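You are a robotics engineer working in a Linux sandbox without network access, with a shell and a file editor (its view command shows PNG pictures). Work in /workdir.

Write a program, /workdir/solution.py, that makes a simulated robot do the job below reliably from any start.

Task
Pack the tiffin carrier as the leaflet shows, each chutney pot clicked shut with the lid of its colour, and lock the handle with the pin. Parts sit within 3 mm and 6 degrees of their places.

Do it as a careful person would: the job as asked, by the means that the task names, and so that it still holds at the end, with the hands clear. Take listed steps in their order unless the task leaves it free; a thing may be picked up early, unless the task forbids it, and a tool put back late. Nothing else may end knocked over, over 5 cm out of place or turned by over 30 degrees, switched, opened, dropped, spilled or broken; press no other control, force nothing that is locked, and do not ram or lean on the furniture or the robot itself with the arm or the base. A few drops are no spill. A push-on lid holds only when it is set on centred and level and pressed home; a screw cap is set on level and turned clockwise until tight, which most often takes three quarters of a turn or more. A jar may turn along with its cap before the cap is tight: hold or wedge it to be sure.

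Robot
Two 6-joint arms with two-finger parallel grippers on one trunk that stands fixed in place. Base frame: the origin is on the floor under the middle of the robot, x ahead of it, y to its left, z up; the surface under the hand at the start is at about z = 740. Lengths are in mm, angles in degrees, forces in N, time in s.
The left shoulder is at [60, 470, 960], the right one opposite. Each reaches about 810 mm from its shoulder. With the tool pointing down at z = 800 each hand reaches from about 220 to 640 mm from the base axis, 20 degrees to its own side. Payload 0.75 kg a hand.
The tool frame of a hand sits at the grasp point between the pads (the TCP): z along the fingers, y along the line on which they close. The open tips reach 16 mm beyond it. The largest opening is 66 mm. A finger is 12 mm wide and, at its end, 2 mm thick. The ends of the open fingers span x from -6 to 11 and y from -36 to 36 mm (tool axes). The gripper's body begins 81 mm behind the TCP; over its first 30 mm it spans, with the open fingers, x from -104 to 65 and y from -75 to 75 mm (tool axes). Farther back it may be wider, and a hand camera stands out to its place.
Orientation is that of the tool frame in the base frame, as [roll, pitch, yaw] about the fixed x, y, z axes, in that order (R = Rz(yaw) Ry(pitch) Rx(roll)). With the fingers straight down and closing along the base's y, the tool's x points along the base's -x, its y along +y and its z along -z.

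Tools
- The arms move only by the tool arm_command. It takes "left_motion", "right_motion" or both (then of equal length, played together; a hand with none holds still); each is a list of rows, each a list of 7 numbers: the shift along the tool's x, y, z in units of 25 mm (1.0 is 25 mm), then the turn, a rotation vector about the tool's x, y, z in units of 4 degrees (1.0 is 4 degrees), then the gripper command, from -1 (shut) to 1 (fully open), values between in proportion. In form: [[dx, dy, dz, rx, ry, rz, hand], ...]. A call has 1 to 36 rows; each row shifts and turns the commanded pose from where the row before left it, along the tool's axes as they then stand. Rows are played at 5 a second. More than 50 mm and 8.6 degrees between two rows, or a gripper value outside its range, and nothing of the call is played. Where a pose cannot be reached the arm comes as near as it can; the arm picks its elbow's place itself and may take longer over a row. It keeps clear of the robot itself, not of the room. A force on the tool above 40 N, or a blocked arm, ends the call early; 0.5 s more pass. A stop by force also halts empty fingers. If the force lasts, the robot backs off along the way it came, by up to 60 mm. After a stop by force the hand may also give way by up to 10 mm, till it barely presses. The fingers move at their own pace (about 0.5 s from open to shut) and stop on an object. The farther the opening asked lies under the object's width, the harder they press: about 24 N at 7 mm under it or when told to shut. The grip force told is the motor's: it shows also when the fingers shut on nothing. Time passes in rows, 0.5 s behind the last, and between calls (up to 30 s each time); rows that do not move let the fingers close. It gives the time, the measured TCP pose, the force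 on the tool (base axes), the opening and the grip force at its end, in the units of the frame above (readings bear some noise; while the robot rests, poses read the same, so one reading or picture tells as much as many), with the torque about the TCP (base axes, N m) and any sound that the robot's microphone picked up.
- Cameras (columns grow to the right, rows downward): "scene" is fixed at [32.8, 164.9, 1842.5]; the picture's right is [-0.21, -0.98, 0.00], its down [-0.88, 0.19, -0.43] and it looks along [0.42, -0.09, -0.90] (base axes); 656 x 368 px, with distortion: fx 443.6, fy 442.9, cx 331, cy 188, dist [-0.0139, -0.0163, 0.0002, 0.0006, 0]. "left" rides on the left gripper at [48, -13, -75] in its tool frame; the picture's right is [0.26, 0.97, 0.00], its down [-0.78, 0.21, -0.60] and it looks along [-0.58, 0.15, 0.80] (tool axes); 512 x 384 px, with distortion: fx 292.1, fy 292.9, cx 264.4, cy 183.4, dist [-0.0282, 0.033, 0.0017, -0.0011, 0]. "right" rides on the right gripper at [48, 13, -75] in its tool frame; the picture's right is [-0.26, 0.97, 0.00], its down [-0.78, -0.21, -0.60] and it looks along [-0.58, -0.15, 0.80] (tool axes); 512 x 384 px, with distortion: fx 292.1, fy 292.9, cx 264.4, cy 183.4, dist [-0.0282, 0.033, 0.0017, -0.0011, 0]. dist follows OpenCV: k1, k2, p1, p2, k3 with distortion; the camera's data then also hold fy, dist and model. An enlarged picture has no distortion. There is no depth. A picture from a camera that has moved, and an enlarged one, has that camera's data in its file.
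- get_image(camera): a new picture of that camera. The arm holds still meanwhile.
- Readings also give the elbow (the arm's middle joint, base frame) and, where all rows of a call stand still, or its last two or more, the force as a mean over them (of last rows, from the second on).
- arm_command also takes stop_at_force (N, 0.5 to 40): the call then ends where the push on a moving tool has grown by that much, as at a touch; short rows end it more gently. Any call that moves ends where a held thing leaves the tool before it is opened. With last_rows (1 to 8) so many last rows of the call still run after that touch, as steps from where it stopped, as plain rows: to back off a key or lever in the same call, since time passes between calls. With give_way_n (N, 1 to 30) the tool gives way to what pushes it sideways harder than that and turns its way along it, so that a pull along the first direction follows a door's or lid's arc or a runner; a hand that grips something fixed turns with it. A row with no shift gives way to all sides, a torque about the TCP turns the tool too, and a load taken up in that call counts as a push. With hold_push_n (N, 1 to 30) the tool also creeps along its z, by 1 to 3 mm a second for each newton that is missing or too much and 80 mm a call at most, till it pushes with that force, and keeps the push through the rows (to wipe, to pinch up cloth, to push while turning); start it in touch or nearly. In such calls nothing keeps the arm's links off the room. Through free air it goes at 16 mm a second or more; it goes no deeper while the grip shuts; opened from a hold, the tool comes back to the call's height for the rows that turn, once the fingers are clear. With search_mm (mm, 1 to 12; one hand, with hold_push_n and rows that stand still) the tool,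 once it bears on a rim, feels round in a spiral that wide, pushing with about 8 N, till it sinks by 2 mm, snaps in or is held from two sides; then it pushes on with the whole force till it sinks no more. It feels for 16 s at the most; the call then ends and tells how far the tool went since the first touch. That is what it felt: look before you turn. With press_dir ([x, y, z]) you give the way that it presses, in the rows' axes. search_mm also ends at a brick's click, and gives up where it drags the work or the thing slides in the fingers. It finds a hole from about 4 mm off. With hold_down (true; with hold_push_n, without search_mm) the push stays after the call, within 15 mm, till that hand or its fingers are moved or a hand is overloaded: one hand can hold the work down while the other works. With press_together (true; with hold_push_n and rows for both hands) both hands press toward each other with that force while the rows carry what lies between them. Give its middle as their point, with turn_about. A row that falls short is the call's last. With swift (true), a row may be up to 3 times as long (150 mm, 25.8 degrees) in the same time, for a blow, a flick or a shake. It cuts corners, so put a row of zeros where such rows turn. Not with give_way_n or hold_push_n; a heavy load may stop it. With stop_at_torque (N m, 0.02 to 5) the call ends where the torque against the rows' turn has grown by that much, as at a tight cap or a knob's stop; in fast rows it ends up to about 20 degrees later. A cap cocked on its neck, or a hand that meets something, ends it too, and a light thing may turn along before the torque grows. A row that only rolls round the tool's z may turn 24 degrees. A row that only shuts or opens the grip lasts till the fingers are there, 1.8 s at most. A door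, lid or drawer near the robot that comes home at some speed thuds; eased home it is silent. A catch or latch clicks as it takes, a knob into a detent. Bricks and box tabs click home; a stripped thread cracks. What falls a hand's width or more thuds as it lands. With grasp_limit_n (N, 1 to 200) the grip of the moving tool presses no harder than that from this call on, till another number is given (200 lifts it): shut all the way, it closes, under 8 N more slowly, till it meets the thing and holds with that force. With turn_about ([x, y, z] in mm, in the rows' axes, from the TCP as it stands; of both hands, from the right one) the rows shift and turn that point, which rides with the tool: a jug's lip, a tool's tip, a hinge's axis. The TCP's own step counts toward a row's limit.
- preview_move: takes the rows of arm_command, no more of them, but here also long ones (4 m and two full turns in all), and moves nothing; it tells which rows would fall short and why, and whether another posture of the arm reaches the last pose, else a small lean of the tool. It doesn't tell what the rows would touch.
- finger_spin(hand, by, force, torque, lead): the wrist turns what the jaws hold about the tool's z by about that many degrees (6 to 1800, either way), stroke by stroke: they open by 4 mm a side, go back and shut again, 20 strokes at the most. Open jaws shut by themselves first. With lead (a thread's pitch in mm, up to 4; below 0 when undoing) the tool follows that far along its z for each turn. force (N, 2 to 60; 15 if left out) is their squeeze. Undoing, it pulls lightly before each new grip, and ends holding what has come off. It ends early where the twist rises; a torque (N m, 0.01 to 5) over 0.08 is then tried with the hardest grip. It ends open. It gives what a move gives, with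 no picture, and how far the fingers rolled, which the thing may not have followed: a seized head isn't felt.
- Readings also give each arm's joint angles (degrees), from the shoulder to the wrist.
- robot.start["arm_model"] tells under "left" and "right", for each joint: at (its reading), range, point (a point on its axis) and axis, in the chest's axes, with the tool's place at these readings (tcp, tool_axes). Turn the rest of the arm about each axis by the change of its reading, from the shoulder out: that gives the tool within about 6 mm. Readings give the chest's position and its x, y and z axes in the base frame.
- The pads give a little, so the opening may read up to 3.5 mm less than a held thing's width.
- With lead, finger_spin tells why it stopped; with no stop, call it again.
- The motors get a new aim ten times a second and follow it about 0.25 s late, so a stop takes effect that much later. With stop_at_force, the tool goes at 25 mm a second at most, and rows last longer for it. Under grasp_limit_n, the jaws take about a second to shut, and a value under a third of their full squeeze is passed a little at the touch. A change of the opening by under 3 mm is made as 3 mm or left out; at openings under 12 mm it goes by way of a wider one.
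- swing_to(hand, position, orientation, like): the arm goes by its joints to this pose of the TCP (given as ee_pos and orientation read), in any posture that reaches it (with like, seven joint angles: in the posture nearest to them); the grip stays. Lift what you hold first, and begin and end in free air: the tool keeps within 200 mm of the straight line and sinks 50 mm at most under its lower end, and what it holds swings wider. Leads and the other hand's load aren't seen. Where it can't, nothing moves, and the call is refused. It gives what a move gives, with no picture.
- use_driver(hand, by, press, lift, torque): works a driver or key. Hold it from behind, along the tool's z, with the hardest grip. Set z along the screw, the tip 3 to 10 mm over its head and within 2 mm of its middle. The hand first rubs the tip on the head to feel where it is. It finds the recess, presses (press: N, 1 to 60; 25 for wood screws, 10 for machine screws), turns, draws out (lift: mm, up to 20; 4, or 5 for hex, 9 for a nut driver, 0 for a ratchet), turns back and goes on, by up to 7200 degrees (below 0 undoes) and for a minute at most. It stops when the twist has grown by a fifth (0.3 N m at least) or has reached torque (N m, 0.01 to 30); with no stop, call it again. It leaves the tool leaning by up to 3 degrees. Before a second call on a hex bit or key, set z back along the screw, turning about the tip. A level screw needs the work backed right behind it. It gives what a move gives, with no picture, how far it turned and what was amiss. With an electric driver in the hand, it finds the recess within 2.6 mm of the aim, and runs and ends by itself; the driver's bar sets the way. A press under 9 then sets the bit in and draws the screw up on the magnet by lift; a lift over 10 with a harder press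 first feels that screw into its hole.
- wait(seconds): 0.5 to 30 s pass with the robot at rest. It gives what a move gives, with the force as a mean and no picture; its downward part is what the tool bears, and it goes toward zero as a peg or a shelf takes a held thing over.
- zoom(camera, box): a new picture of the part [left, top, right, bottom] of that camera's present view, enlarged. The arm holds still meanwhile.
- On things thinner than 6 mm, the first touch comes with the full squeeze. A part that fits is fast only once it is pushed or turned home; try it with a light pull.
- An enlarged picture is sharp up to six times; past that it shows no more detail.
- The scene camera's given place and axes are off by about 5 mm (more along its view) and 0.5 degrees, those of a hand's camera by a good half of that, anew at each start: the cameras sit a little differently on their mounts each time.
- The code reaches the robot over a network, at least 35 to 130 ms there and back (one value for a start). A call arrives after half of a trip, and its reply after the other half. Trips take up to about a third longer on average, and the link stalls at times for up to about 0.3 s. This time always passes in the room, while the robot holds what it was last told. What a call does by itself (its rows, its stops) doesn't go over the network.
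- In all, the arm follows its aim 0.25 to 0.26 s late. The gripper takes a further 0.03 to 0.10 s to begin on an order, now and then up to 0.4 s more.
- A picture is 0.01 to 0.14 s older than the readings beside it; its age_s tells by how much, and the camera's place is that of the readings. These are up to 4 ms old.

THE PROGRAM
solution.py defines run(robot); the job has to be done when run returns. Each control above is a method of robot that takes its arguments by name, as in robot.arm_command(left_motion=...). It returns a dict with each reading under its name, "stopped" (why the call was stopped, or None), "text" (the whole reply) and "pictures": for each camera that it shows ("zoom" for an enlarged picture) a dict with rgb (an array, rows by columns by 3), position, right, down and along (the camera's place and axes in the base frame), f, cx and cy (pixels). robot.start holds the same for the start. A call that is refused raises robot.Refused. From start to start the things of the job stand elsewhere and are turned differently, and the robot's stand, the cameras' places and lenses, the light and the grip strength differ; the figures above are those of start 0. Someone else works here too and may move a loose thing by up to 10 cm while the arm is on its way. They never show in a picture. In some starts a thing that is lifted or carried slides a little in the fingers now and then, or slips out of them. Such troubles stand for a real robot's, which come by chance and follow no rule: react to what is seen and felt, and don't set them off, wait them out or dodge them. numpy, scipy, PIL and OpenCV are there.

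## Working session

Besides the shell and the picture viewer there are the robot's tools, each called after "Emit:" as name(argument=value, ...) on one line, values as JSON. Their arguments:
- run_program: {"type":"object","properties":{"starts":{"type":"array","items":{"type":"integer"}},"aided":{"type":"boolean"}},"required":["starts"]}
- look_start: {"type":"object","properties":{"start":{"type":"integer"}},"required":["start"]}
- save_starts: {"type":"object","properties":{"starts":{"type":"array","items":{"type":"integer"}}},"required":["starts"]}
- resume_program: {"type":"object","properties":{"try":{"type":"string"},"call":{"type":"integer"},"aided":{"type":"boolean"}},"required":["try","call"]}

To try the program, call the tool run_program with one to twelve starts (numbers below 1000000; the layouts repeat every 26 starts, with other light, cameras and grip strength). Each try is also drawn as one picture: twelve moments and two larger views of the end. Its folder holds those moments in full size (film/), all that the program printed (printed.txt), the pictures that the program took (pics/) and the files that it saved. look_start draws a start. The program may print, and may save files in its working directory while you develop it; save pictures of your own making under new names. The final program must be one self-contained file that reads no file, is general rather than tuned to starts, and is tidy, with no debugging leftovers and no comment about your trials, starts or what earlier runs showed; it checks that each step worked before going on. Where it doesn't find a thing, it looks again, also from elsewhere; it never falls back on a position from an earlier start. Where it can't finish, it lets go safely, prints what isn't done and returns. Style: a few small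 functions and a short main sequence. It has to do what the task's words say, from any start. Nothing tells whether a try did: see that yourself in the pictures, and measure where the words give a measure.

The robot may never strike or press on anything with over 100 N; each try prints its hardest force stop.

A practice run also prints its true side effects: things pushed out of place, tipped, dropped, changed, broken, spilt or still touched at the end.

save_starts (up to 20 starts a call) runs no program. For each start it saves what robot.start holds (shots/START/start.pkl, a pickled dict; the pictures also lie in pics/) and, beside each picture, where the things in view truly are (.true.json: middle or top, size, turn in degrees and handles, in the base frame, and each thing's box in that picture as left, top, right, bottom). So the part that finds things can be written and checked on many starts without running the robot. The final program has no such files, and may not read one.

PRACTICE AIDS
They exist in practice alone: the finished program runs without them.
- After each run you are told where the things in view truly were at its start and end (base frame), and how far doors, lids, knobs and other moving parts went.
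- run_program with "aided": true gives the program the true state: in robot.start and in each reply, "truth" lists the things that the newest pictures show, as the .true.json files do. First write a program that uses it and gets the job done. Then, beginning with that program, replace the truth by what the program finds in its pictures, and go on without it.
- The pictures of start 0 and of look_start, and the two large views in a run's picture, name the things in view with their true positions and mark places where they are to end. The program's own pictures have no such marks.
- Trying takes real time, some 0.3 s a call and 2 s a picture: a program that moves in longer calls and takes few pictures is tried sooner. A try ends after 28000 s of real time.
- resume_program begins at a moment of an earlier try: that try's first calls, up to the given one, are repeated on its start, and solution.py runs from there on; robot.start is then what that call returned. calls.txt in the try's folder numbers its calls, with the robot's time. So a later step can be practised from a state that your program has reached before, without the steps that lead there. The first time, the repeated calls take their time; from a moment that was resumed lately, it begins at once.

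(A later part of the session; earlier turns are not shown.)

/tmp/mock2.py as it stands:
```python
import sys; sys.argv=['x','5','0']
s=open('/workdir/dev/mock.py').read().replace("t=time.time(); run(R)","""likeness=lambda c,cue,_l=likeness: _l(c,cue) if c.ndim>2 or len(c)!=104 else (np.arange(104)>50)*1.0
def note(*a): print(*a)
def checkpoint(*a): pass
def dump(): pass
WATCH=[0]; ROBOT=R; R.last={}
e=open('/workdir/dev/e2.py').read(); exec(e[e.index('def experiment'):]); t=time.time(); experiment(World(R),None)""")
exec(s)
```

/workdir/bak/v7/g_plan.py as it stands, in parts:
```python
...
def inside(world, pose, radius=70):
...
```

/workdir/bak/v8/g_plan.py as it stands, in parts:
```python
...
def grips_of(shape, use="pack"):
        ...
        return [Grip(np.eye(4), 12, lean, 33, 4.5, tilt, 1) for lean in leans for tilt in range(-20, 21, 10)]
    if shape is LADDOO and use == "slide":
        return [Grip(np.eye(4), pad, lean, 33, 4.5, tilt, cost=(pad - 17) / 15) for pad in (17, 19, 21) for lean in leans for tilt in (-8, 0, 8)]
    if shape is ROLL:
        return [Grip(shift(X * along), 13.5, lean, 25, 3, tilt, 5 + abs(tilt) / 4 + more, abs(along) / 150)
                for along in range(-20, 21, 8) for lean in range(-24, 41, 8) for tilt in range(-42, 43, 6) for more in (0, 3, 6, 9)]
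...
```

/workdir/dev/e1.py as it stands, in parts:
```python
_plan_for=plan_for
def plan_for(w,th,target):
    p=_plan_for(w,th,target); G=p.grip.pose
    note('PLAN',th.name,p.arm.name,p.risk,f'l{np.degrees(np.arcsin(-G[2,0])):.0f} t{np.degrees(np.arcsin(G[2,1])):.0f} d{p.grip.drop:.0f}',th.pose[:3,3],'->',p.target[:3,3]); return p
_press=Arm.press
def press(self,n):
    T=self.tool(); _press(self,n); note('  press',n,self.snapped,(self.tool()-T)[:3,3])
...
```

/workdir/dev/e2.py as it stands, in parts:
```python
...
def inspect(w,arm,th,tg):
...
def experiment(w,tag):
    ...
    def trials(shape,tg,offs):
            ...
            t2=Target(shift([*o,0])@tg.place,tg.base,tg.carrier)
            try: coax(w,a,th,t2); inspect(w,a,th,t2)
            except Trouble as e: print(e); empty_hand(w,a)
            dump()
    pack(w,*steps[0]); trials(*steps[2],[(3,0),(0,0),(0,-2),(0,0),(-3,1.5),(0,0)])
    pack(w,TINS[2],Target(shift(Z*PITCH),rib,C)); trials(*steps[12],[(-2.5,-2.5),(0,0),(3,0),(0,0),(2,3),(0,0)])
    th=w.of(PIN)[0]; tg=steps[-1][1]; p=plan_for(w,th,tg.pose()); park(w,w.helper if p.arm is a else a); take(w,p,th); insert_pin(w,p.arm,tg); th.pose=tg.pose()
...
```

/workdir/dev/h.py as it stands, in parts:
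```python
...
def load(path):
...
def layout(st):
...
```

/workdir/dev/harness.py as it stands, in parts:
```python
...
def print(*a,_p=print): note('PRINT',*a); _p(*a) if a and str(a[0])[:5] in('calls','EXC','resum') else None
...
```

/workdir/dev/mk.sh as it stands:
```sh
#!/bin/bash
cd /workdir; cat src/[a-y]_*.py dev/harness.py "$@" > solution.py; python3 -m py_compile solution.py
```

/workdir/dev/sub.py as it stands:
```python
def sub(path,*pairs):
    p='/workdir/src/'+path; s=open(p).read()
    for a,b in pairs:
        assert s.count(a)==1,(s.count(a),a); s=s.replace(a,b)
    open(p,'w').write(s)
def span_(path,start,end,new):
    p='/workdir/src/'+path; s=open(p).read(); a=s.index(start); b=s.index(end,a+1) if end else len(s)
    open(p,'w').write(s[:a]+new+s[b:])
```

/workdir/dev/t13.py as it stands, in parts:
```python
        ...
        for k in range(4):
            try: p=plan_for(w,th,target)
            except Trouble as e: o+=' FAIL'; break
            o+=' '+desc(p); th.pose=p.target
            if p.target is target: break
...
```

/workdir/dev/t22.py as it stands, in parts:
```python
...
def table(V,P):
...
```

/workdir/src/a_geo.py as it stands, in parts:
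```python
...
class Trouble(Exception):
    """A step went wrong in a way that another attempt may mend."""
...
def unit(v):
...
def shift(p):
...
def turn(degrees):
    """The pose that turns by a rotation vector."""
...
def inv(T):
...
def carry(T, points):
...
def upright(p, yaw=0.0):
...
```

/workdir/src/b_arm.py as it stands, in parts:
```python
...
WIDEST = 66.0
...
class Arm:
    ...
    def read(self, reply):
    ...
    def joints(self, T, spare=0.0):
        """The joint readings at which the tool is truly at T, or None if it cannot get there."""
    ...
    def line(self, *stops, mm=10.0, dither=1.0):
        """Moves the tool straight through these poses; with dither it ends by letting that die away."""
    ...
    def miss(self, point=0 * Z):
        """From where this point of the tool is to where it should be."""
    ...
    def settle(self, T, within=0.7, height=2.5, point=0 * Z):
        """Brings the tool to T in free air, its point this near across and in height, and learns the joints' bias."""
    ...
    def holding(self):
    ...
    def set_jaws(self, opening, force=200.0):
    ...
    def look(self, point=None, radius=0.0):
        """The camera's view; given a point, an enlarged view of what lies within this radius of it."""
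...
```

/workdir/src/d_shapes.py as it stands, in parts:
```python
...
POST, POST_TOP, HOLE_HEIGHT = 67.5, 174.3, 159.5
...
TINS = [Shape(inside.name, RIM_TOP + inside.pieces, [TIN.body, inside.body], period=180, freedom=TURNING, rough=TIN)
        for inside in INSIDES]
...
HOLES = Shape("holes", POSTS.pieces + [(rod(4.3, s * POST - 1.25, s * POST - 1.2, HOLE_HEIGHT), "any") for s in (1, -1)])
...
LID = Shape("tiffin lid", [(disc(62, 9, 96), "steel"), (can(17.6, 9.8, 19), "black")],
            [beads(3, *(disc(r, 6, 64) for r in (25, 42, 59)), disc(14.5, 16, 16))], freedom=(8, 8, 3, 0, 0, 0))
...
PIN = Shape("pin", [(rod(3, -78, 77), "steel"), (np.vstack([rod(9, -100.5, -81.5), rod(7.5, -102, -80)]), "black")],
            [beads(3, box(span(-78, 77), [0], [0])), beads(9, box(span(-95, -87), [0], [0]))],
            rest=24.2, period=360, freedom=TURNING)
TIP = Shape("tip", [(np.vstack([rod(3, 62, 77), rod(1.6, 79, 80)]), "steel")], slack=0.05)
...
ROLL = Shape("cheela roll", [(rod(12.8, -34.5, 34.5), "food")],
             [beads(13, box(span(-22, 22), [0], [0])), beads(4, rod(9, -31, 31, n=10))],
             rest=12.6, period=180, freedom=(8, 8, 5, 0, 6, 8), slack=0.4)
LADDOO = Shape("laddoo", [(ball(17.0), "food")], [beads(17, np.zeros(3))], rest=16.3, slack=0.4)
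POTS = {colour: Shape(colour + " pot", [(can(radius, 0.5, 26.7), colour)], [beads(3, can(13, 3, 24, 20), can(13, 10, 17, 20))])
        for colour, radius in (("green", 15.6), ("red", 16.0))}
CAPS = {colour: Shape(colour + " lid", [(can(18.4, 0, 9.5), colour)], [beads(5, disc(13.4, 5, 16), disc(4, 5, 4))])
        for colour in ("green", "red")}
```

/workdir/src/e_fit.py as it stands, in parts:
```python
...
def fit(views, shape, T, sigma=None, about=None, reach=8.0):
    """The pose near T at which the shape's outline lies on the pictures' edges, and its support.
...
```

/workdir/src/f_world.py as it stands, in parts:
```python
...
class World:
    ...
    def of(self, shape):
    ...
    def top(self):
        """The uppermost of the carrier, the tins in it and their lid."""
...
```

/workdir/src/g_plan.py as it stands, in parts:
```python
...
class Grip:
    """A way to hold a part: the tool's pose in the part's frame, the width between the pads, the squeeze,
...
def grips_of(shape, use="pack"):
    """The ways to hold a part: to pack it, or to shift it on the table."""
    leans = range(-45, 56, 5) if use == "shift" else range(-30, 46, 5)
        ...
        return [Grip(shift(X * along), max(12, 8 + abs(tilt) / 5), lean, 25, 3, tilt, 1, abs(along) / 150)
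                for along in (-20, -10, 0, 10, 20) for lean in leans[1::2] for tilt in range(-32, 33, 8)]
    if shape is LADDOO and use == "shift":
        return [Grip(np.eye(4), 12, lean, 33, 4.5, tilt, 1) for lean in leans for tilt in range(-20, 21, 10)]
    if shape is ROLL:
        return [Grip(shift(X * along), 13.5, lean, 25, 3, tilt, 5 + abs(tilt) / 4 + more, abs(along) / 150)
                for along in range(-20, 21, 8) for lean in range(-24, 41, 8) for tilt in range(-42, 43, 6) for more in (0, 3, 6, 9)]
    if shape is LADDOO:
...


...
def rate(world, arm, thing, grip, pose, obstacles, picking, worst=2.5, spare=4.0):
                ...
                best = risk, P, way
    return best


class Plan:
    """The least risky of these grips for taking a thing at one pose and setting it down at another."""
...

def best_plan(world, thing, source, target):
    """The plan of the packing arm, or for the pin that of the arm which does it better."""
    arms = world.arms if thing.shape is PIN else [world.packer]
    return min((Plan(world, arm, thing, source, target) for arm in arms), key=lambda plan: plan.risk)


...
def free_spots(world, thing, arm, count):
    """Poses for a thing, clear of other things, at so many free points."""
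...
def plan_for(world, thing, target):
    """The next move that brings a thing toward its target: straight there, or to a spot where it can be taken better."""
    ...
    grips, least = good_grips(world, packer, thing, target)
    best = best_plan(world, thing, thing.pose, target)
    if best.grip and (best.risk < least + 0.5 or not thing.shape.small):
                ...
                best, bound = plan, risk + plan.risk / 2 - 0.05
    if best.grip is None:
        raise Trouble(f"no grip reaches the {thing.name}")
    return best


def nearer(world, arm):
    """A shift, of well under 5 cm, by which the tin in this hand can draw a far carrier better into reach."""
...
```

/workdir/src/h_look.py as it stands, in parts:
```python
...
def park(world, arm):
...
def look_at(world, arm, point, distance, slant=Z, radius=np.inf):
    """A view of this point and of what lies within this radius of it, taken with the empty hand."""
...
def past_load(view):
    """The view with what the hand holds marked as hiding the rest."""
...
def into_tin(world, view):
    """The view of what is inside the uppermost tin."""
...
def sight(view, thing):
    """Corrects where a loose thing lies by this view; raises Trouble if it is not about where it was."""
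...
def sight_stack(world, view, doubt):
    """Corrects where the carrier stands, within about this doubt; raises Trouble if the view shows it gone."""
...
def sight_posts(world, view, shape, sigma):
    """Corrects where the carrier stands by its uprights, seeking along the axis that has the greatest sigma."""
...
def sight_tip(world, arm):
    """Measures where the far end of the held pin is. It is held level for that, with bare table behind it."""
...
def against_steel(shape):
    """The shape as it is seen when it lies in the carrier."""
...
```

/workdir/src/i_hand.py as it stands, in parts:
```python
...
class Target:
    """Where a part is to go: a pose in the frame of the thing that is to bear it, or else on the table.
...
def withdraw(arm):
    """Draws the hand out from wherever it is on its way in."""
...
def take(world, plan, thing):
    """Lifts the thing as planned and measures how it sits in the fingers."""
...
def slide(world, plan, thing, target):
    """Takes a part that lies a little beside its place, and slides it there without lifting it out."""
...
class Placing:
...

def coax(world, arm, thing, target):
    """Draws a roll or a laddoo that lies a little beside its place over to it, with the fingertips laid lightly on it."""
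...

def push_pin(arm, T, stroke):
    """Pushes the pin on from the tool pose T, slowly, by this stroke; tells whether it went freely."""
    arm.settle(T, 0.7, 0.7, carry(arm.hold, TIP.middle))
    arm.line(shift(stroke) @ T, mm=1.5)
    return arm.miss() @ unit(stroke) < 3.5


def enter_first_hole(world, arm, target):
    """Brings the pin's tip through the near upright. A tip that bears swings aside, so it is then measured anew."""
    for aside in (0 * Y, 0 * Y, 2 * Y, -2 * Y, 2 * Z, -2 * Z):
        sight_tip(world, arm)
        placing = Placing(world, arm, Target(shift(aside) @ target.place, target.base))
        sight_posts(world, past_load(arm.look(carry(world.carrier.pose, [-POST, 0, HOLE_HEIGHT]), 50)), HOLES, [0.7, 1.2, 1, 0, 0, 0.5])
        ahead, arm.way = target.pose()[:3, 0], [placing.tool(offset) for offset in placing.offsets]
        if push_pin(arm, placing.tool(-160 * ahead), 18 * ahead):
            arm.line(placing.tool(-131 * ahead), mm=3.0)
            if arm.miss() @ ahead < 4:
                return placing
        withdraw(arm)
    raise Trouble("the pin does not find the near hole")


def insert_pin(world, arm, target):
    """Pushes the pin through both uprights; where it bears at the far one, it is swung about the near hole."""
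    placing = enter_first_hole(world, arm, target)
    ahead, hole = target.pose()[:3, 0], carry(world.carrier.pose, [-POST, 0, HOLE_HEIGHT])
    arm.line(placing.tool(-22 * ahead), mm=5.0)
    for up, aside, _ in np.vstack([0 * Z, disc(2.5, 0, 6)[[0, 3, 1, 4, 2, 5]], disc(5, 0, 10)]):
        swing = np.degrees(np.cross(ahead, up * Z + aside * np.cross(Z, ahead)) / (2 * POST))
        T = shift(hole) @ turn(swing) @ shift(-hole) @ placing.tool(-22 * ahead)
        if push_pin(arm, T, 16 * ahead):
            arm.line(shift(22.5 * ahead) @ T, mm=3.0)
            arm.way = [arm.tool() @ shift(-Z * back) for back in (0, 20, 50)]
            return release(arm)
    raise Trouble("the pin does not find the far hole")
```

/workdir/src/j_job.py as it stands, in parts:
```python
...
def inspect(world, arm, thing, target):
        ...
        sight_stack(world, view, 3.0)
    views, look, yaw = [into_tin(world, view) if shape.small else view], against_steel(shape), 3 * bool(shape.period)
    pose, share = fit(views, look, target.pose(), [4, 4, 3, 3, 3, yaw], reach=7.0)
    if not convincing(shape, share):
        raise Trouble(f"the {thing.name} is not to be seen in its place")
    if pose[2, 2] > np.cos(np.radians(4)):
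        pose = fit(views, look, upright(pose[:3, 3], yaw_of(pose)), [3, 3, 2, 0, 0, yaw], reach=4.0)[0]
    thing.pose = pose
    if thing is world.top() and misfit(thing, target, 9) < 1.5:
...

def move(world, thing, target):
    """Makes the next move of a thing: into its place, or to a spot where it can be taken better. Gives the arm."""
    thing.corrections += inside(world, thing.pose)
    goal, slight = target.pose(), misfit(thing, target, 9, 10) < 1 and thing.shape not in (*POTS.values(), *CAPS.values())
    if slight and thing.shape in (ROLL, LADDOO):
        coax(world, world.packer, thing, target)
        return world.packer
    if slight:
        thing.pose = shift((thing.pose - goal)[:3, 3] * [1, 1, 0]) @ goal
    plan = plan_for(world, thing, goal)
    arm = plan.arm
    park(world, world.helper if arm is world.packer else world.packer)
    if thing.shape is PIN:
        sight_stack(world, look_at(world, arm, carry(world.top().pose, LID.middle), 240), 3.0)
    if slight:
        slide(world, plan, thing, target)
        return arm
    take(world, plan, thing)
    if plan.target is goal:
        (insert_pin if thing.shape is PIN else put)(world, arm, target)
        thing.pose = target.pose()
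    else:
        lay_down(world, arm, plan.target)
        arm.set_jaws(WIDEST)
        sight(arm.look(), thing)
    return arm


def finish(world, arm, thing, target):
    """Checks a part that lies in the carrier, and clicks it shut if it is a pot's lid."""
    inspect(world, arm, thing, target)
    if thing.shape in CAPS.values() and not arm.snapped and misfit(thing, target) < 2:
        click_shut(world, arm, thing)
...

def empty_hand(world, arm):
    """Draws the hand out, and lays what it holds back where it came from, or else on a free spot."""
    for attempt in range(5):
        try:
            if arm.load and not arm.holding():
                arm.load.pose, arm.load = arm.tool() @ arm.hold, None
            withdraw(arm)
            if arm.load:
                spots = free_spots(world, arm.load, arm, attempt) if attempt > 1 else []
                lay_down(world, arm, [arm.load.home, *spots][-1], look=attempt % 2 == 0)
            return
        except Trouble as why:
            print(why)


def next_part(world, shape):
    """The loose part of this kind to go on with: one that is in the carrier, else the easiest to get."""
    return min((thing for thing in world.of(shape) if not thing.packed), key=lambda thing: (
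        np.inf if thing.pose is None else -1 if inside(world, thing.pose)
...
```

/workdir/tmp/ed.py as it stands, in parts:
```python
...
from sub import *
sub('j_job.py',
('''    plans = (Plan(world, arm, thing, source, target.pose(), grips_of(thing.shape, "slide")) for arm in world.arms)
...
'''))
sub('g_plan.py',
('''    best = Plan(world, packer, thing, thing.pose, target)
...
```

```bash
cd /workdir && python3 - <<'E'
import sys; sys.path.insert(0,'dev')
from sub import *
sub('g_plan.py',
 ('''"""The ways to hold a part: to pack it, or to shift it on the table."""''','''"""The ways to hold a part: to pack it, to shift it on the table, or to slide it in the carrier."""'''),
 ("for lean in leans[1::2] for tilt in range(-32, 33, 8)]","for lean in leans[1::2] for tilt in range(-24, 25, 8)]"),
 ("for tilt in range(-42, 43, 6) for more in (0, 3, 6, 9)]","for tilt in range(-24, 25, 6) for more in (0, 3, 6, 9)]"),
 ('''    if shape is ROLL:
''','''    if shape is LADDOO and use == "slide":
        return [Grip(np.eye(4), 16.5, lean, 33, 4.5, tilt) for lean in leans for tilt in (-8, 0, 8)]
    if shape is ROLL:
'''),
 ('''def best_plan(world, thing, source, target):''','''def best_plan(world, thing, target, use="pack"):'''),
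 ("Plan(world, arm, thing, source, target) for arm in arms)","Plan(world, arm, thing, thing.pose, target, grips_of(thing.shape, use)) for arm in arms)"),
 ("best = best_plan(world, thing, thing.pose, target)","best = best_plan(world, thing, target)"),
)
span_('i_hand.py','def coax(','def push_pin(','''def coax(world, arm, roll, target):
    """Draws a roll that lies a little beside its place over to it, with the fingertips laid lightly on it."""
    pull = (target.pose() - roll.pose)[:3, 3] * [1, 1, 0]
    T, pull = fingertips_over(world, arm, roll, ROLL.rest), pull + 1.5 * unit(pull)
    arm.settle(shift(Z * 7) @ T, 1.0, 1.0)
    arm.line(shift(-Z * 2.5) @ T, mm=2.0)
    arm.line(shift(pull - Z * 2.5) @ T, mm=0.7)
    arm.line(shift(pull + Z * 8) @ T, mm=2.0)
    withdraw(arm)


''')
span_('i_hand.py','def push_pin(',None,'''def push_pin(arm, T, stroke):
    """Pushes the pin on from the tool pose T, slowly, by this stroke; tells whether it went freely."""
    arm.settle(T, 0.7, 0.7, carry(arm.hold, TIP.middle))
    arm.line(shift(stroke) @ T, mm=1.5)
    return np.linalg.norm(arm.miss()) < 3.2


def thread_pin(world, arm, target):
    """One try to push the pin through both uprights; tells through how many its tip went."""
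    sight_tip(world, arm)
    placing = Placing(world, arm, target)
    sight_posts(world, past_load(arm.look(carry(world.carrier.pose, [-POST, 0, HOLE_HEIGHT]), 50)), HOLES, [0.7, 1.2, 1, 0, 0, 0.5])
    ahead, arm.way = target.pose()[:3, 0], [placing.tool(offset) for offset in placing.offsets]
    if not push_pin(arm, placing.tool(-160 * ahead), 18 * ahead):
        return 0
    arm.line(placing.tool(-131 * ahead), mm=3.0)
    if np.linalg.norm(arm.miss()) > 4:
        return 0
    arm.line(placing.tool(-22 * ahead), mm=5.0)
    if not push_pin(arm, placing.tool(-22 * ahead), 16 * ahead):
        return 1
    arm.line(placing.tool(0.5 * ahead), mm=3.0)
    return 2


def insert_pin(world, arm, target):
    """Pushes the pin home. Where its tip bears on an upright, it is drawn out, measured anew and aimed a little aside."""
    asides, misses = [0 * Y, 0 * Y, 2 * Y, -2 * Y, 2 * Z, -2 * Z], [0, 0]
    while max(misses) < len(asides):
        near, far = (asides[count] for count in misses)
        place = target.place @ shift(near + far / 2) @ turn(np.degrees(np.cross(X, far) / (2 * POST)))
        holes = thread_pin(world, arm, Target(place, target.base))
        if holes == 2:
            arm.way = [arm.tool() @ shift(-Z * back) for back in (0, 20, 50)]
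            return release(arm)
        misses[holes] += 1
        withdraw(arm)
    raise Trouble("the pin does not find the holes")
''')
sub('j_job.py',
 ('''    views, look, yaw = [into_tin(world, view) if shape.small else view], against_steel(shape), 3 * bool(shape.period)
    pose, share = fit(views, look, target.pose(), [4, 4, 3, 3, 3, yaw], reach=7.0)
''','''    views, look, yaw = [into_tin(world, view) if shape.small else view], against_steel(shape), 3 * bool(shape.period)
    fitted = lambda T: fit(views, look, T, [4, 4, 3, 3, 3, yaw], reach=7.0)
    pose, share = fitted(target.pose())
    if shape is PIN and share < 0.58:
        askew = [upright(-POST * X, swing) @ shift((POST - out) * X) for out in range(0, 61, 12) for swing in range(-8, 9, 4)]
        pose, share = max((fitted(target.pose() @ T) for T in askew), key=lambda pair: pair[1])
'''),
)
span_('j_job.py','def move(','def finish(','''def move(world, thing, target):
    """Makes the next move of a thing: into its place, or to a spot where it can be taken better. Gives the arm."""
    thing.corrections += inside(world, thing.pose)
    shape, goal = thing.shape, target.pose()
    slight = misfit(thing, target, 9, 2 if shape is PIN else 10) < 1 and shape not in (*POTS.values(), *CAPS.values())
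    if slight and shape is ROLL:
        coax(world, world.packer, thing, target)
        return world.packer
    if slight:
        thing.pose = shift((thing.pose - goal)[:3, 3] * [1, 1, 0]) @ goal
    plan = best_plan(world, thing, goal, "slide") if slight else plan_for(world, thing, goal)
    if plan.grip is None:
        raise Trouble(f"no grip reaches the {thing.name}")
    arm = plan.arm
    park(world, world.helper if arm is world.packer else world.packer)
    if shape is PIN:
        sight_stack(world, look_at(world, arm, carry(world.top().pose, LID.middle), 240), 3.0)
    if slight:
        slide(world, plan, thing, target)
        return arm
    take(world, plan, thing)
    if plan.target is goal:
        (insert_pin if shape is PIN else put)(world, arm, target)
        thing.pose = target.pose()
    else:
        lay_down(world, arm, plan.target)
        arm.set_jaws(WIDEST)
        sight(arm.look(), thing)
    return arm


''')
sub('g_plan.py',('''    if best.grip is None:
        raise Trouble(f"no grip reaches the {thing.name}")
    return best
''','''    return best
'''))
span_('j_job.py','def empty_hand(','def next_part(','''def empty_hand(world, arm):
    """Draws the hand out, and lays what it holds back where it came from, or else where that is easiest."""
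    for attempt in range(5):
        try:
            if arm.load and not arm.holding():
                arm.load.pose, arm.load = arm.tool() @ arm.hold, None
            withdraw(arm)
            if arm.load:
                arm.hold = inv(arm.plan.grip.pose) if attempt else arm.hold
                spots = [*free_spots(world, arm.load, arm, attempt), arm.plan.source] if attempt > 1 else [arm.load.home]
                spot = min(spots, key=lambda pose: Plan(world, arm, arm.load, pose, pose, [arm.plan.grip]).risk)
                lay_down(world, arm, spot, look=not attempt)
            return
        except Trouble as why:
            print(why)


''')
E
cat > dev/t66.py <<'E'
exec(open('/workdir/dev/t13.py').read().split("if __name__")[0])
for st in map(int,sys.argv[1:]):
    w=layout(st); out=[]
    for shape,tg in leaflet(w):
        th=[x for x in w.of(shape) if not x.packed][0]; target=tg.pose()
        if shape is TINS[0]:
            p=plan_for(w,th,target); a=w.packer; a.load=th; a.q=a.joints(target@p.grip.pose,-5) if a.joints(target@p.grip.pose,-5) is not None else a.joints(target@turn(Z*180)@p.grip.pose,-5); d=nearer(w,a); a.load=None; w.carrier.pose=shift(d)@w.carrier.pose; target=tg.pose()
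        if shape is LADDOO:
            o=[]
            for d in (X,Y,-X,-Y):
                th.pose=shift(3.5*d)@target; p=best_plan(w,th,target,'slide'); o.append(f'{p.risk:.1f}')
            out.append(' '.join(o))
        th.pose=target; th.packed=True
    print(st,' | '.join(out),flush=True)
E
cat dev/h.py | head -40; (timeout 550 python3 dev/t66.py 0 1 2 3 4 5 6 > tmp/o1.txt 2>&1 &) ; timeout 550 python3 dev/t66.py 7 8 9 10 11 12; cat tmp/o1.txt
```

```text
# development helpers
import sys,pickle,time,glob,os; sys.path.insert(0,'/workdir/dev')
for _f in sorted(glob.glob('/workdir/src/[a-y]_*.py')): exec(compile(open(_f).read(),_f,'exec'))
from sheet import sheet
np.set_printoptions(suppress=True,precision=2,linewidth=220)
def load(path):
    D=pickle.load(open(path,'rb'))
    class R: start=D['start']
    arms={h:Arm(R,h) for h in('left','right')}; views=[]; truth={}
    for e in D['views']:
        A=arms[e['arm']]; A.q=e['q']; A.opening=e['opening']; views.append(View(A,e['pic']))
        for t in e['truth'] or []: truth[(t['name'],tuple(t['centre']))]=t
    return arms,views,list(truth.values())
def ortho(v,T,w,h,s,grid=10,img=None):
    Xg,Yg=np.meshgrid(np.arange(-w*s,w*s)/s,-np.arange(-h*s,h*s)/s); uv=v.project(carry(T,np.dstack([Xg,Yg,0*Xg]))).astype(np.float32)
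    im=cv2.remap(v.rgb if img is None else img,uv[...,0],uv[...,1],cv2.INTER_CUBIC)
    return gridded(im,w,h,s,grid) if grid else im
def gridded(im,w,h,s,grid):
    im=np.ascontiguousarray(im.astype(np.uint8)); ov=im.copy()
    for k in range(-int(w//grid),int(w//grid)+1):
        x=int(round((k*grid+w)*s)); cv2.line(ov,(x,0),(x,im.shape[0]),(0,255,255) if k else (255,0,0)); cv2.putText(im,str(k*grid),(x+1,im.shape[0]-4),0,0.35,(255,255,0))
    for k in range(-int(h//grid),int(h//grid)+1):
        y=int(round((h-k*grid)*s)); cv2.line(ov,(0,y),(im.shape[1],y),(0,255,255) if k else (255,0,0)); cv2.putText(im,str(k*grid),(1,y-2),0,0.35,(255,255,0))
    return cv2.addWeighted(im,0.7,ov,0.3,0)
def loadc(st,run='012'):
    arms,V,truth=load(f'/workdir/runs/{run}_start{st}/survey.pkl'); c,P=pickle.load(open(f'/workdir/runs/{run}_start{st}/cal.pkl','rb'))
    for a,x in zip(arms.values(),c): a.calibration=x
    for v in V: v.place()
    return arms,V,truth,P

def draw(v,things,scale=1,crop=None):
    im=cv2.resize(v.rgb,None,fx=scale,fy=scale,interpolation=cv2.INTER_CUBIC) if scale!=1 else v.rgb.copy()
    for sh,T in things:
        m=edge_marks(v,sh,T,2.0); near=2*sh.slack+max(.25,.7*v.pixel(carry(T,sh.middle)))
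        for a,r in zip(v.project(carry(T,m[:,:3])),m):
            cv2.circle(im,tuple(np.round(((a+.5)*scale-.5)*16).astype(int)),16,(0,255,255) if r[8] and abs(r[7])<near else (255,0,255),-1,cv2.LINE_AA,4)
    return im

def loadw(st,run='012'):
    D=pickle.load(open(f'/workdir/runs/{run}_start{st}/survey.pkl','rb'))
7 0.7 0.8 0.9 1.1 | 1.0 0.8 0.7 0.9 | 0.7 1.0 1.0 0.8 | 1.0 1.0 0.8 0.8
8 0.7 0.8 1.0 1.0 | 0.9 0.8 0.7 1.0 | 0.7 1.0 0.9 0.8 | 1.0 0.9 0.7 0.8
9 0.8 0.9 1.1 1.0 | 1.2 0.9 0.7 1.0 | 0.7 1.1 0.9 1.0 | 1.1 1.0 0.9 1.0
10 0.7 0.8 1.0 1.0 | 1.0 0.8 0.7 1.0 | 0.7 1.0 0.9 0.8 | 1.0 0.9 0.8 0.8
11 0.8 0.9 1.1 1.1 | 1.3 0.9 0.8 1.0 | 0.8 1.1 1.0 1.4 | 1.3 1.0 0.9 1.0
12 0.9 1.1 1.1 1.1 | 1.2 0.9 0.9 0.9 | 1.2 1.1 1.1 1.9 | 1.3 1.3 1.0 1.1
0 0.9 1.1 1.1 1.1 | 1.3 1.1 1.1 1.0 | 1.2 1.1 1.2 2.2 | 1.4 1.3 1.0 1.1
1 0.7 0.8 1.0 1.0 | 0.9 0.8 0.7 1.0 | 0.7 1.0 0.9 0.8 | 1.0 0.9 0.8 0.8
2 0.8 0.9 1.1 1.0 | 1.3 0.9 0.8 1.0 | 0.8 1.1 1.0 1.4 | 1.3 1.0 0.9 1.1
3 0.6 0.8 0.9 1.1 | 1.0 0.8 0.7 0.9 | 0.7 0.9 1.0 0.8 | 0.9 0.9 0.8 0.8
4 0.9 1.1 1.2 1.1 | 1.2 1.1 1.2 0.9 | 1.3 1.4 1.3 2.1 | 1.4 1.3 1.1 1.2
5 0.7 0.8 1.0 1.0 | 0.9 0.8 0.7 1.0 | 0.7 1.1 0.9 0.8 | 1.0 0.9 0.8 0.9
```

```bash
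cd /workdir && sed -i "s/            try: p=plan_for(w,th,target)\n//" dev/t13.py && python3 - <<'E'
s=open('/workdir/dev/t13.py').read()
s=s.replace("""            try: p=plan_for(w,th,target)
            except Trouble as e: o+=' FAIL'; break
""","""            p=plan_for(w,th,target)
            if p.grip is None: o+=' FAIL'; break
""")
open('/workdir/dev/t13.py','w').write(s)
for f in ('e1','e2'):
    s=open(f'/workdir/dev/{f}.py').read()
    s=s.replace("    p=_plan_for(w,th,target); G=p.grip.pose\n","    p=_plan_for(w,th,target)\n    if p.grip is None: note('PLAN none',th.name); return p\n    G=p.grip.pose\n")
    open(f'/workdir/dev/{f}.py','w').write(s)
E
(timeout 570 python3 dev/t13.py 0 1 2 3 4 5 6 > tmp/o1.txt 2>&1 &) ; timeout 570 python3 dev/t13.py 7 8 9 10 11 12; sleep 5; cat tmp/o1.txt
```

```text
start 7 [478. 115.] 74s ribt: l0.05 l0 t0 d0 pull[-3. -3.]
start 8 [480. 243.] 57s ribt: l0.06 l0 t0 d0 pull[-3. -3.]
start 9 [509. 110.] 60s ribt: l0.05 l0 t0 d0 pull[-3. -3.]
start 10 [522. 237.] 72s ribt: l0.06 l0 t0 d0 pull[-3. -3.]
start 11 [544. 153.] 59s ribt: l0.06 l0 t0 d0 pull[-3. -3.] | grel: r0.85 l50 t0 d0>356,-20 l0.27 l20 t0 d0
start 12 [539. 135.] 65s ribt: l0.06 l0 t0 d0 pull[-3. -3.]
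start 0 [538.  83.] 50s ribt: l0.16 l-5 t0 d0 pull[-20.  20.]
start 1 [513. 187.] 70s ribt: l0.05 l0 t0 d0 pull[-3. -3.]
start 2 [487.  78.] 63s ribt: l0.05 l0 t0 d0 pull[-3. -3.]
start 3 [481. 181.] 73s ribt: l0.05 l0 t0 d0 pull[-3. -3.]
start 4 [556.  79.] 58s ribt: l0.25 l-10 t0 d0 pull[-36.  20.] | cheo: r0.09 l-10 t0 d1>422,-68 l0.22 l-30 t0 d1>350,328 l0.80 l0 t0 d14 | cheo: r0.16 l-20 t-8 d1>422,-68 l0.29 l-20 t0 d1>350,418 l0.92 l-16 t0 d14
start 5 [502. 127.] 75s ribt: l0.05 l0 t0 d0 pull[-3. -3.]
```

```bash
cd /workdir && python3 - <<'E'
s=open('/workdir/dev/e2.py').read()
s=s.replace("try: coax(w,a,th,t2); inspect(w,a,th,t2)","try: move(w,th,t2); inspect(w,a,th,t2)")
s=s.replace("[(3,0),(0,0),(0,-2),(0,0),(-3,1.5),(0,0)]","[(3,0),(0,0)]")
s=s.replace("[(-2.5,-2.5),(0,0),(3,0),(0,0),(2,3),(0,0)]","[(-2.5,-2.5),(0,0),(3,0),(0,0),(1,3),(0,0)]")
open('/workdir/dev/e2.py','w').write(s)
E
cat dev/mock.py | head -70; diff dev/mock.py /tmp/mock2.py
```

```text
# smoke test: ideal arms, blind fits; argv: layout, chance of trouble
exec(open('/workdir/dev/h.py').read())
st,chance=int(sys.argv[1]),float(sys.argv[2]); rng=np.random.default_rng(int(sys.argv[3]) if len(sys.argv)>3 else 0)
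class Fake:
    class Refused(Exception): pass
    def __init__(s):
        s.start=pickle.load(open('/workdir/shots/0/start.pkl','rb')); s.r={k:v for k,v in s.start.items() if k!='pictures'}; s.T={}; s.n=0; s.rows=0
    def put(s,h,T):
        a=W.arms[h=='right']; s.T[h]=T; q=inverse(T)
        assert np.isfinite(q).all()
        M=forward(q+sag(q)); s.r[h+'_ee_pos']=M[:3,3]+a.shoulder; s.r[h+'_orientation']=Rotation.from_matrix(M[:3,:3]).as_euler('xyz',degrees=True); s.r['stopped']=None; s.n+=1
        s.r['text']='heard: snap' if sys._getframe(3).f_code.co_name=='press' else ''
        return dict(s.r)
    def swing_to(s,hand,position,like,orientation):
        T=shift(position-W.arms[hand=='right'].shoulder); T[:3,:3]=Rotation.from_euler('xyz',orientation,degrees=True).as_matrix(); return s.put(hand,T)
    def arm_command(s,left_motion=None,right_motion=None,**o):
        h='left' if left_motion else 'right'; T=s.T[h]; rows=left_motion or right_motion; assert len(rows)<=36; s.rows+=len(rows)+2.5
        for r in np.array(rows):
            if np.linalg.norm(r[:3])*25>50 or np.linalg.norm(r[3:6])*4>8.6: print('REFUSED',r); raise s.Refused('row')
            T=T@shift(r[:3]*25)@turn(r[3:6]*4)
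        s.r[h+'_opening']=max((r[6]+1)*33,30); out=s.put(h,T)
        if W.arms[h=='right'].load and rng.random()<chance/3: out['stopped']='slip'
        return out
    def zoom(s,camera,box): s.n+=1; return dict(pictures=dict(zoom=dict(rgb=np.zeros((384,512,3),np.uint8),f=292.,cx=256,cy=192)))
R=Fake(); W0=layout(st); _World=World
def World(r):
    global W; W=_World(r); return W
def survey(w):
    restore(w,state(W0))
    for a in w.arms: a.resync(); a.travel(a.mirrored(PARK))
_fit=fit
def fit(views,shape,T,*a,**k):
    _fit(views[:1],shape,T,*a,**k) if rng.random()<0.1 else 0
    return T,(0.0 if rng.random()<chance else 1.0)
LAST={}; _fa=find_again
def find_again(w,th): LAST[th]=th.pose if th.pose is not None else LAST[th]; _fa(w,th)
def identify(w,views):
    for t,p in LAST.items():
        if t.pose is None: t.pose=upright([*p[:2,3],TABLE+t.shape.rest],yaw_of(p)) if not inside(w,p) else t.home
likeness=lambda c,cue,_l=likeness: _l(c,cue) if c.ndim>2 or len(c)!=104 else (np.arange(104)>50)*1.0
t=time.time(); run(R); print(R.n,'calls',R.rows/5,'s',time.time()-t)
1,41c1,8
< # smoke test: ideal arms, blind fits; argv: layout, chance of trouble
< exec(open('/workdir/dev/h.py').read())
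< st,chance=int(sys.argv[1]),float(sys.argv[2]); rng=np.random.default_rng(int(sys.argv[3]) if len(sys.argv)>3 else 0)
< class Fake:
<     class Refused(Exception): pass
<     def __init__(s):
<         s.start=pickle.load(open('/workdir/shots/0/start.pkl','rb')); s.r={k:v for k,v in s.start.items() if k!='pictures'}; s.T={}; s.n=0; s.rows=0
<     def put(s,h,T):
<         a=W.arms[h=='right']; s.T[h]=T; q=inverse(T)
<         assert np.isfinite(q).all()
<         M=forward(q+sag(q)); s.r[h+'_ee_pos']=M[:3,3]+a.shoulder; s.r[h+'_orientation']=Rotation.from_matrix(M[:3,:3]).as_euler('xyz',degrees=True); s.r['stopped']=None; s.n+=1
<         s.r['text']='heard: snap' if sys._getframe(3).f_code.co_name=='press' else ''
<         return dict(s.r)
<     def swing_to(s,hand,position,like,orientation):
<         T=shift(position-W.arms[hand=='right'].shoulder); T[:3,:3]=Rotation.from_euler('xyz',orientation,degrees=True).as_matrix(); return s.put(hand,T)
<     def arm_command(s,left_motion=None,right_motion=None,**o):
<         h='left' if left_motion else 'right'; T=s.T[h]; rows=left_motion or right_motion; assert len(rows)<=36; s.rows+=len(rows)+2.5
<         for r in np.array(rows):
<             if np.linalg.norm(r[:3])*25>50 or np.linalg.norm(r[3:6])*4>8.6: print('REFUSED',r); raise s.Refused('row')
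<             T=T@shift(r[:3]*25)@turn(r[3:6]*4)
<         s.r[h+'_opening']=max((r[6]+1)*33,30); out=s.put(h,T)
<         if W.arms[h=='right'].load and rng.random()<chance/3: out['stopped']='slip'
<         return out
<     def zoom(s,camera,box): s.n+=1; return dict(pictures=dict(zoom=dict(rgb=np.zeros((384,512,3),np.uint8),f=292.,cx=256,cy=192)))
< R=Fake(); W0=layout(st); _World=World
< def World(r):
<     global W; W=_World(r); return W
< def survey(w):
<     restore(w,state(W0))
<     for a in w.arms: a.resync(); a.travel(a.mirrored(PARK))
< _fit=fit
< def fit(views,shape,T,*a,**k):
<     _fit(views[:1],shape,T,*a,**k) if rng.random()<0.1 else 0
<     return T,(0.0 if rng.random()<chance else 1.0)
< LAST={}; _fa=find_again
< def find_again(w,th): LAST[th]=th.pose if th.pose is not None else LAST[th]; _fa(w,th)
< def identify(w,views):
<     for t,p in LAST.items():
<         if t.pose is None: t.pose=upright([*p[:2,3],TABLE+t.shape.rest],yaw_of(p)) if not inside(w,p) else t.home
< likeness=lambda c,cue,_l=likeness: _l(c,cue) if c.ndim>2 or len(c)!=104 else (np.arange(104)>50)*1.0
< t=time.time(); run(R); print(R.n,'calls',R.rows/5,'s',time.time()-t)
---
> import sys; sys.argv=['x','5','0']
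> s=open('/workdir/dev/mock.py').read().replace("t=time.time(); run(R)","""likeness=lambda c,cue,_l=likeness: _l(c,cue) if c.ndim>2 or len(c)!=104 else (np.arange(104)>50)*1.0
> def note(*a): print(*a)
> def checkpoint(*a): pass
> def dump(): pass
> WATCH=[0]; ROBOT=R; R.last={}
> e=open('/workdir/dev/e2.py').read(); exec(e[e.index('def experiment'):]); t=time.time(); experiment(World(R),None)""")
> exec(s)
```

```bash
cd /workdir && (timeout 500 python3 /tmp/mock2.py 2>&1 | tail -8 > tmp/o1.txt &) ; timeout 500 python3 dev/mock.py 7 0.03 1 2>&1 | tail -12; cat tmp/o1.txt
```

```text
the left arm stopped: slip
the cheela roll is not where it was
the carrier is not where it was
the carrier is not where it was
the carrier is not where it was
the left arm stopped: slip
the carrier is not where it was
The carrier is packed and its handle is locked.
1082 calls 2744.2 s 122.6931984424591
DONE None
331 calls 944.2 s 46.11136507987976
start 6 [477. 144.] 92s ribt: l0.05 l0 t0 d0 pull[-3. -3.]
```

```bash
cd /workdir && dev/mk.sh dev/e2.py
```

```text
(no output)
```

Emit:
run_program(starts=[31,37], aided=true)

```text
start 31: the program ran to its end; ended at 1526 s after 494 calls; force stops 0; side effects: tf pin is still touched; picture: runs/027_start31/film.png
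truly, at the start (base frame, mm): tiffin carrier middle [506.0, 127.0, 827.0], turned -95.0 degrees; ribbed tin middle [362.0, 327.0, 764.0], turned 0.0 degrees; three well tin middle [361.0, 506.0, 764.0], turned 115.0 degrees; quartered tin middle [617.0, 501.0, 764.0], turned -151.0 degrees; cheela roll middle [508.0, -5.0, 753.0], turned 136.0 degrees; cheela roll middle [394.0, -155.0, 761.0], turned -145.0 degrees; cheela roll middle [492.0, -100.0, 757.0], turned 139.0 degrees; laddoo middle [688.0, -167.0, 756.0], turned -34.0 degrees; laddoo middle [556.0, -345.0, 756.0], turned 48.0 degrees; laddoo middle [577.0, -258.0, 756.0], turned -180.0 degrees; laddoo middle [512.0, -176.0, 764.0], turned -90.0 degrees; green chutney pot middle [411.0, -23.0, 753.0], turned 80.0 degrees; red chutney pot middle [597.0, -169.0, 753.0], turned 149.0 degrees; green chutney pot middle [340.0, -83.0, 753.0], turned -98.0 degrees; tiffin lid middle [518.0, 302.0, 749.0], turned -90.0 degrees; carrying handle middle [361.0, 105.0, 786.0], turned -104.0 degrees
truly, at the end (base frame, mm): tiffin carrier middle [506.0, 126.0, 827.0], turned -95.0 degrees; ribbed tin middle [506.0, 127.0, 770.0], turned -94.0 degrees; three well tin middle [361.0, 506.0, 764.0], turned 115.0 degrees; quartered tin middle [506.0, 128.0, 812.0], turned -95.0 degrees; cheela roll middle [539.0, 124.0, 762.0], turned 86.0 degrees; cheela roll middle [394.0, -155.0, 761.0], turned -145.0 degrees; cheela roll middle [492.0, -100.0, 757.0], turned 139.0 degrees; laddoo middle [688.0, -167.0, 756.0], turned -34.0 degrees; laddoo middle [556.0, -345.0, 756.0], turned 48.0 degrees; laddoo middle [577.0, -258.0, 756.0], turned -180.0 degrees; laddoo middle [529.0, 100.0, 808.0], turned -33.0 degrees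; green chutney pot middle [411.0, -23.0, 753.0], turned 80.0 degrees; red chutney pot middle [597.0, -169.0, 753.0], turned 149.0 degrees; green chutney pot middle [340.0, -83.0, 753.0], turned -98.0 degrees; tiffin lid middle [518.0, 302.0, 749.0], turned -90.0 degrees; carrying handle middle [361.0, 105.0, 786.0], turned -104.0 degrees
EXC the pin's tip is not to be seen
calls 494 real 1355 cpu 65

start 37: the program ran to its end; ended at 1845 s after 556 calls; force stops 0; side effects: none; picture: runs/027_start37/film.png
truly, at the start (base frame, mm): tiffin carrier middle [545.0, 146.0, 827.0], turned -92.0 degrees; ribbed tin middle [409.0, 321.0, 764.0], turned -99.0 degrees; three well tin middle [417.0, 525.0, 764.0], turned -179.0 degrees; quartered tin middle [730.0, 477.0, 764.0], turned 13.0 degrees; cheela roll middle [344.0, -159.0, 761.0], turned -112.0 degrees; cheela roll middle [456.0, -236.0, 761.0], turned 14.0 degrees; cheela roll middle [481.0, -302.0, 761.0], turned 64.0 degrees; laddoo middle [711.0, -268.0, 756.0], turned 3.0 degrees; laddoo middle [425.0, -14.0, 756.0], turned -169.0 degrees; laddoo middle [533.0, -288.0, 764.0], turned -98.0 degrees; laddoo middle [588.0, -68.0, 756.0], turned 110.0 degrees; green chutney pot middle [503.0, 23.0, 753.0], turned -175.0 degrees; red chutney pot middle [465.0, -79.0, 753.0], turned 34.0 degrees; green chutney pot middle [406.0, -83.0, 753.0], turned -68.0 degrees; tiffin lid middle [568.0, 304.0, 749.0], turned -87.0 degrees; carrying handle middle [423.0, 116.0, 786.0], turned -87.0 degrees
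truly, at the end (base frame, mm): tiffin carrier middle [543.0, 143.0, 827.0], turned -88.0 degrees; ribbed tin middle [543.0, 144.0, 770.0], turned -88.0 degrees; three well tin middle [417.0, 525.0, 764.0], turned -179.0 degrees; quartered tin middle [542.0, 145.0, 812.0], turned 92.0 degrees; cheela roll middle [456.0, -236.0, 761.0], turned 14.0 degrees; cheela roll middle [481.0, -302.0, 761.0], turned 64.0 degrees; laddoo middle [711.0, -268.0, 756.0], turned 3.0 degrees; laddoo middle [566.0, 122.0, 808.0], turned -158.0 degrees; laddoo middle [533.0, -288.0, 764.0], turned -98.0 degrees; laddoo middle [588.0, -68.0, 756.0], turned 110.0 degrees; green chutney pot middle [503.0, 23.0, 753.0], turned -175.0 degrees; red chutney pot middle [465.0, -79.0, 753.0], turned 34.0 degrees; green chutney pot middle [406.0, -83.0, 753.0], turned -68.0 degrees; tiffin lid middle [568.0, 304.0, 749.0], turned -87.0 degrees; carrying handle middle [423.0, 116.0, 786.0], turned -86.0 degrees; tiffin pin middle [529.0, 120.0, 828.0], turned 133.0 degrees
calls 556 real 1792 cpu 53
```

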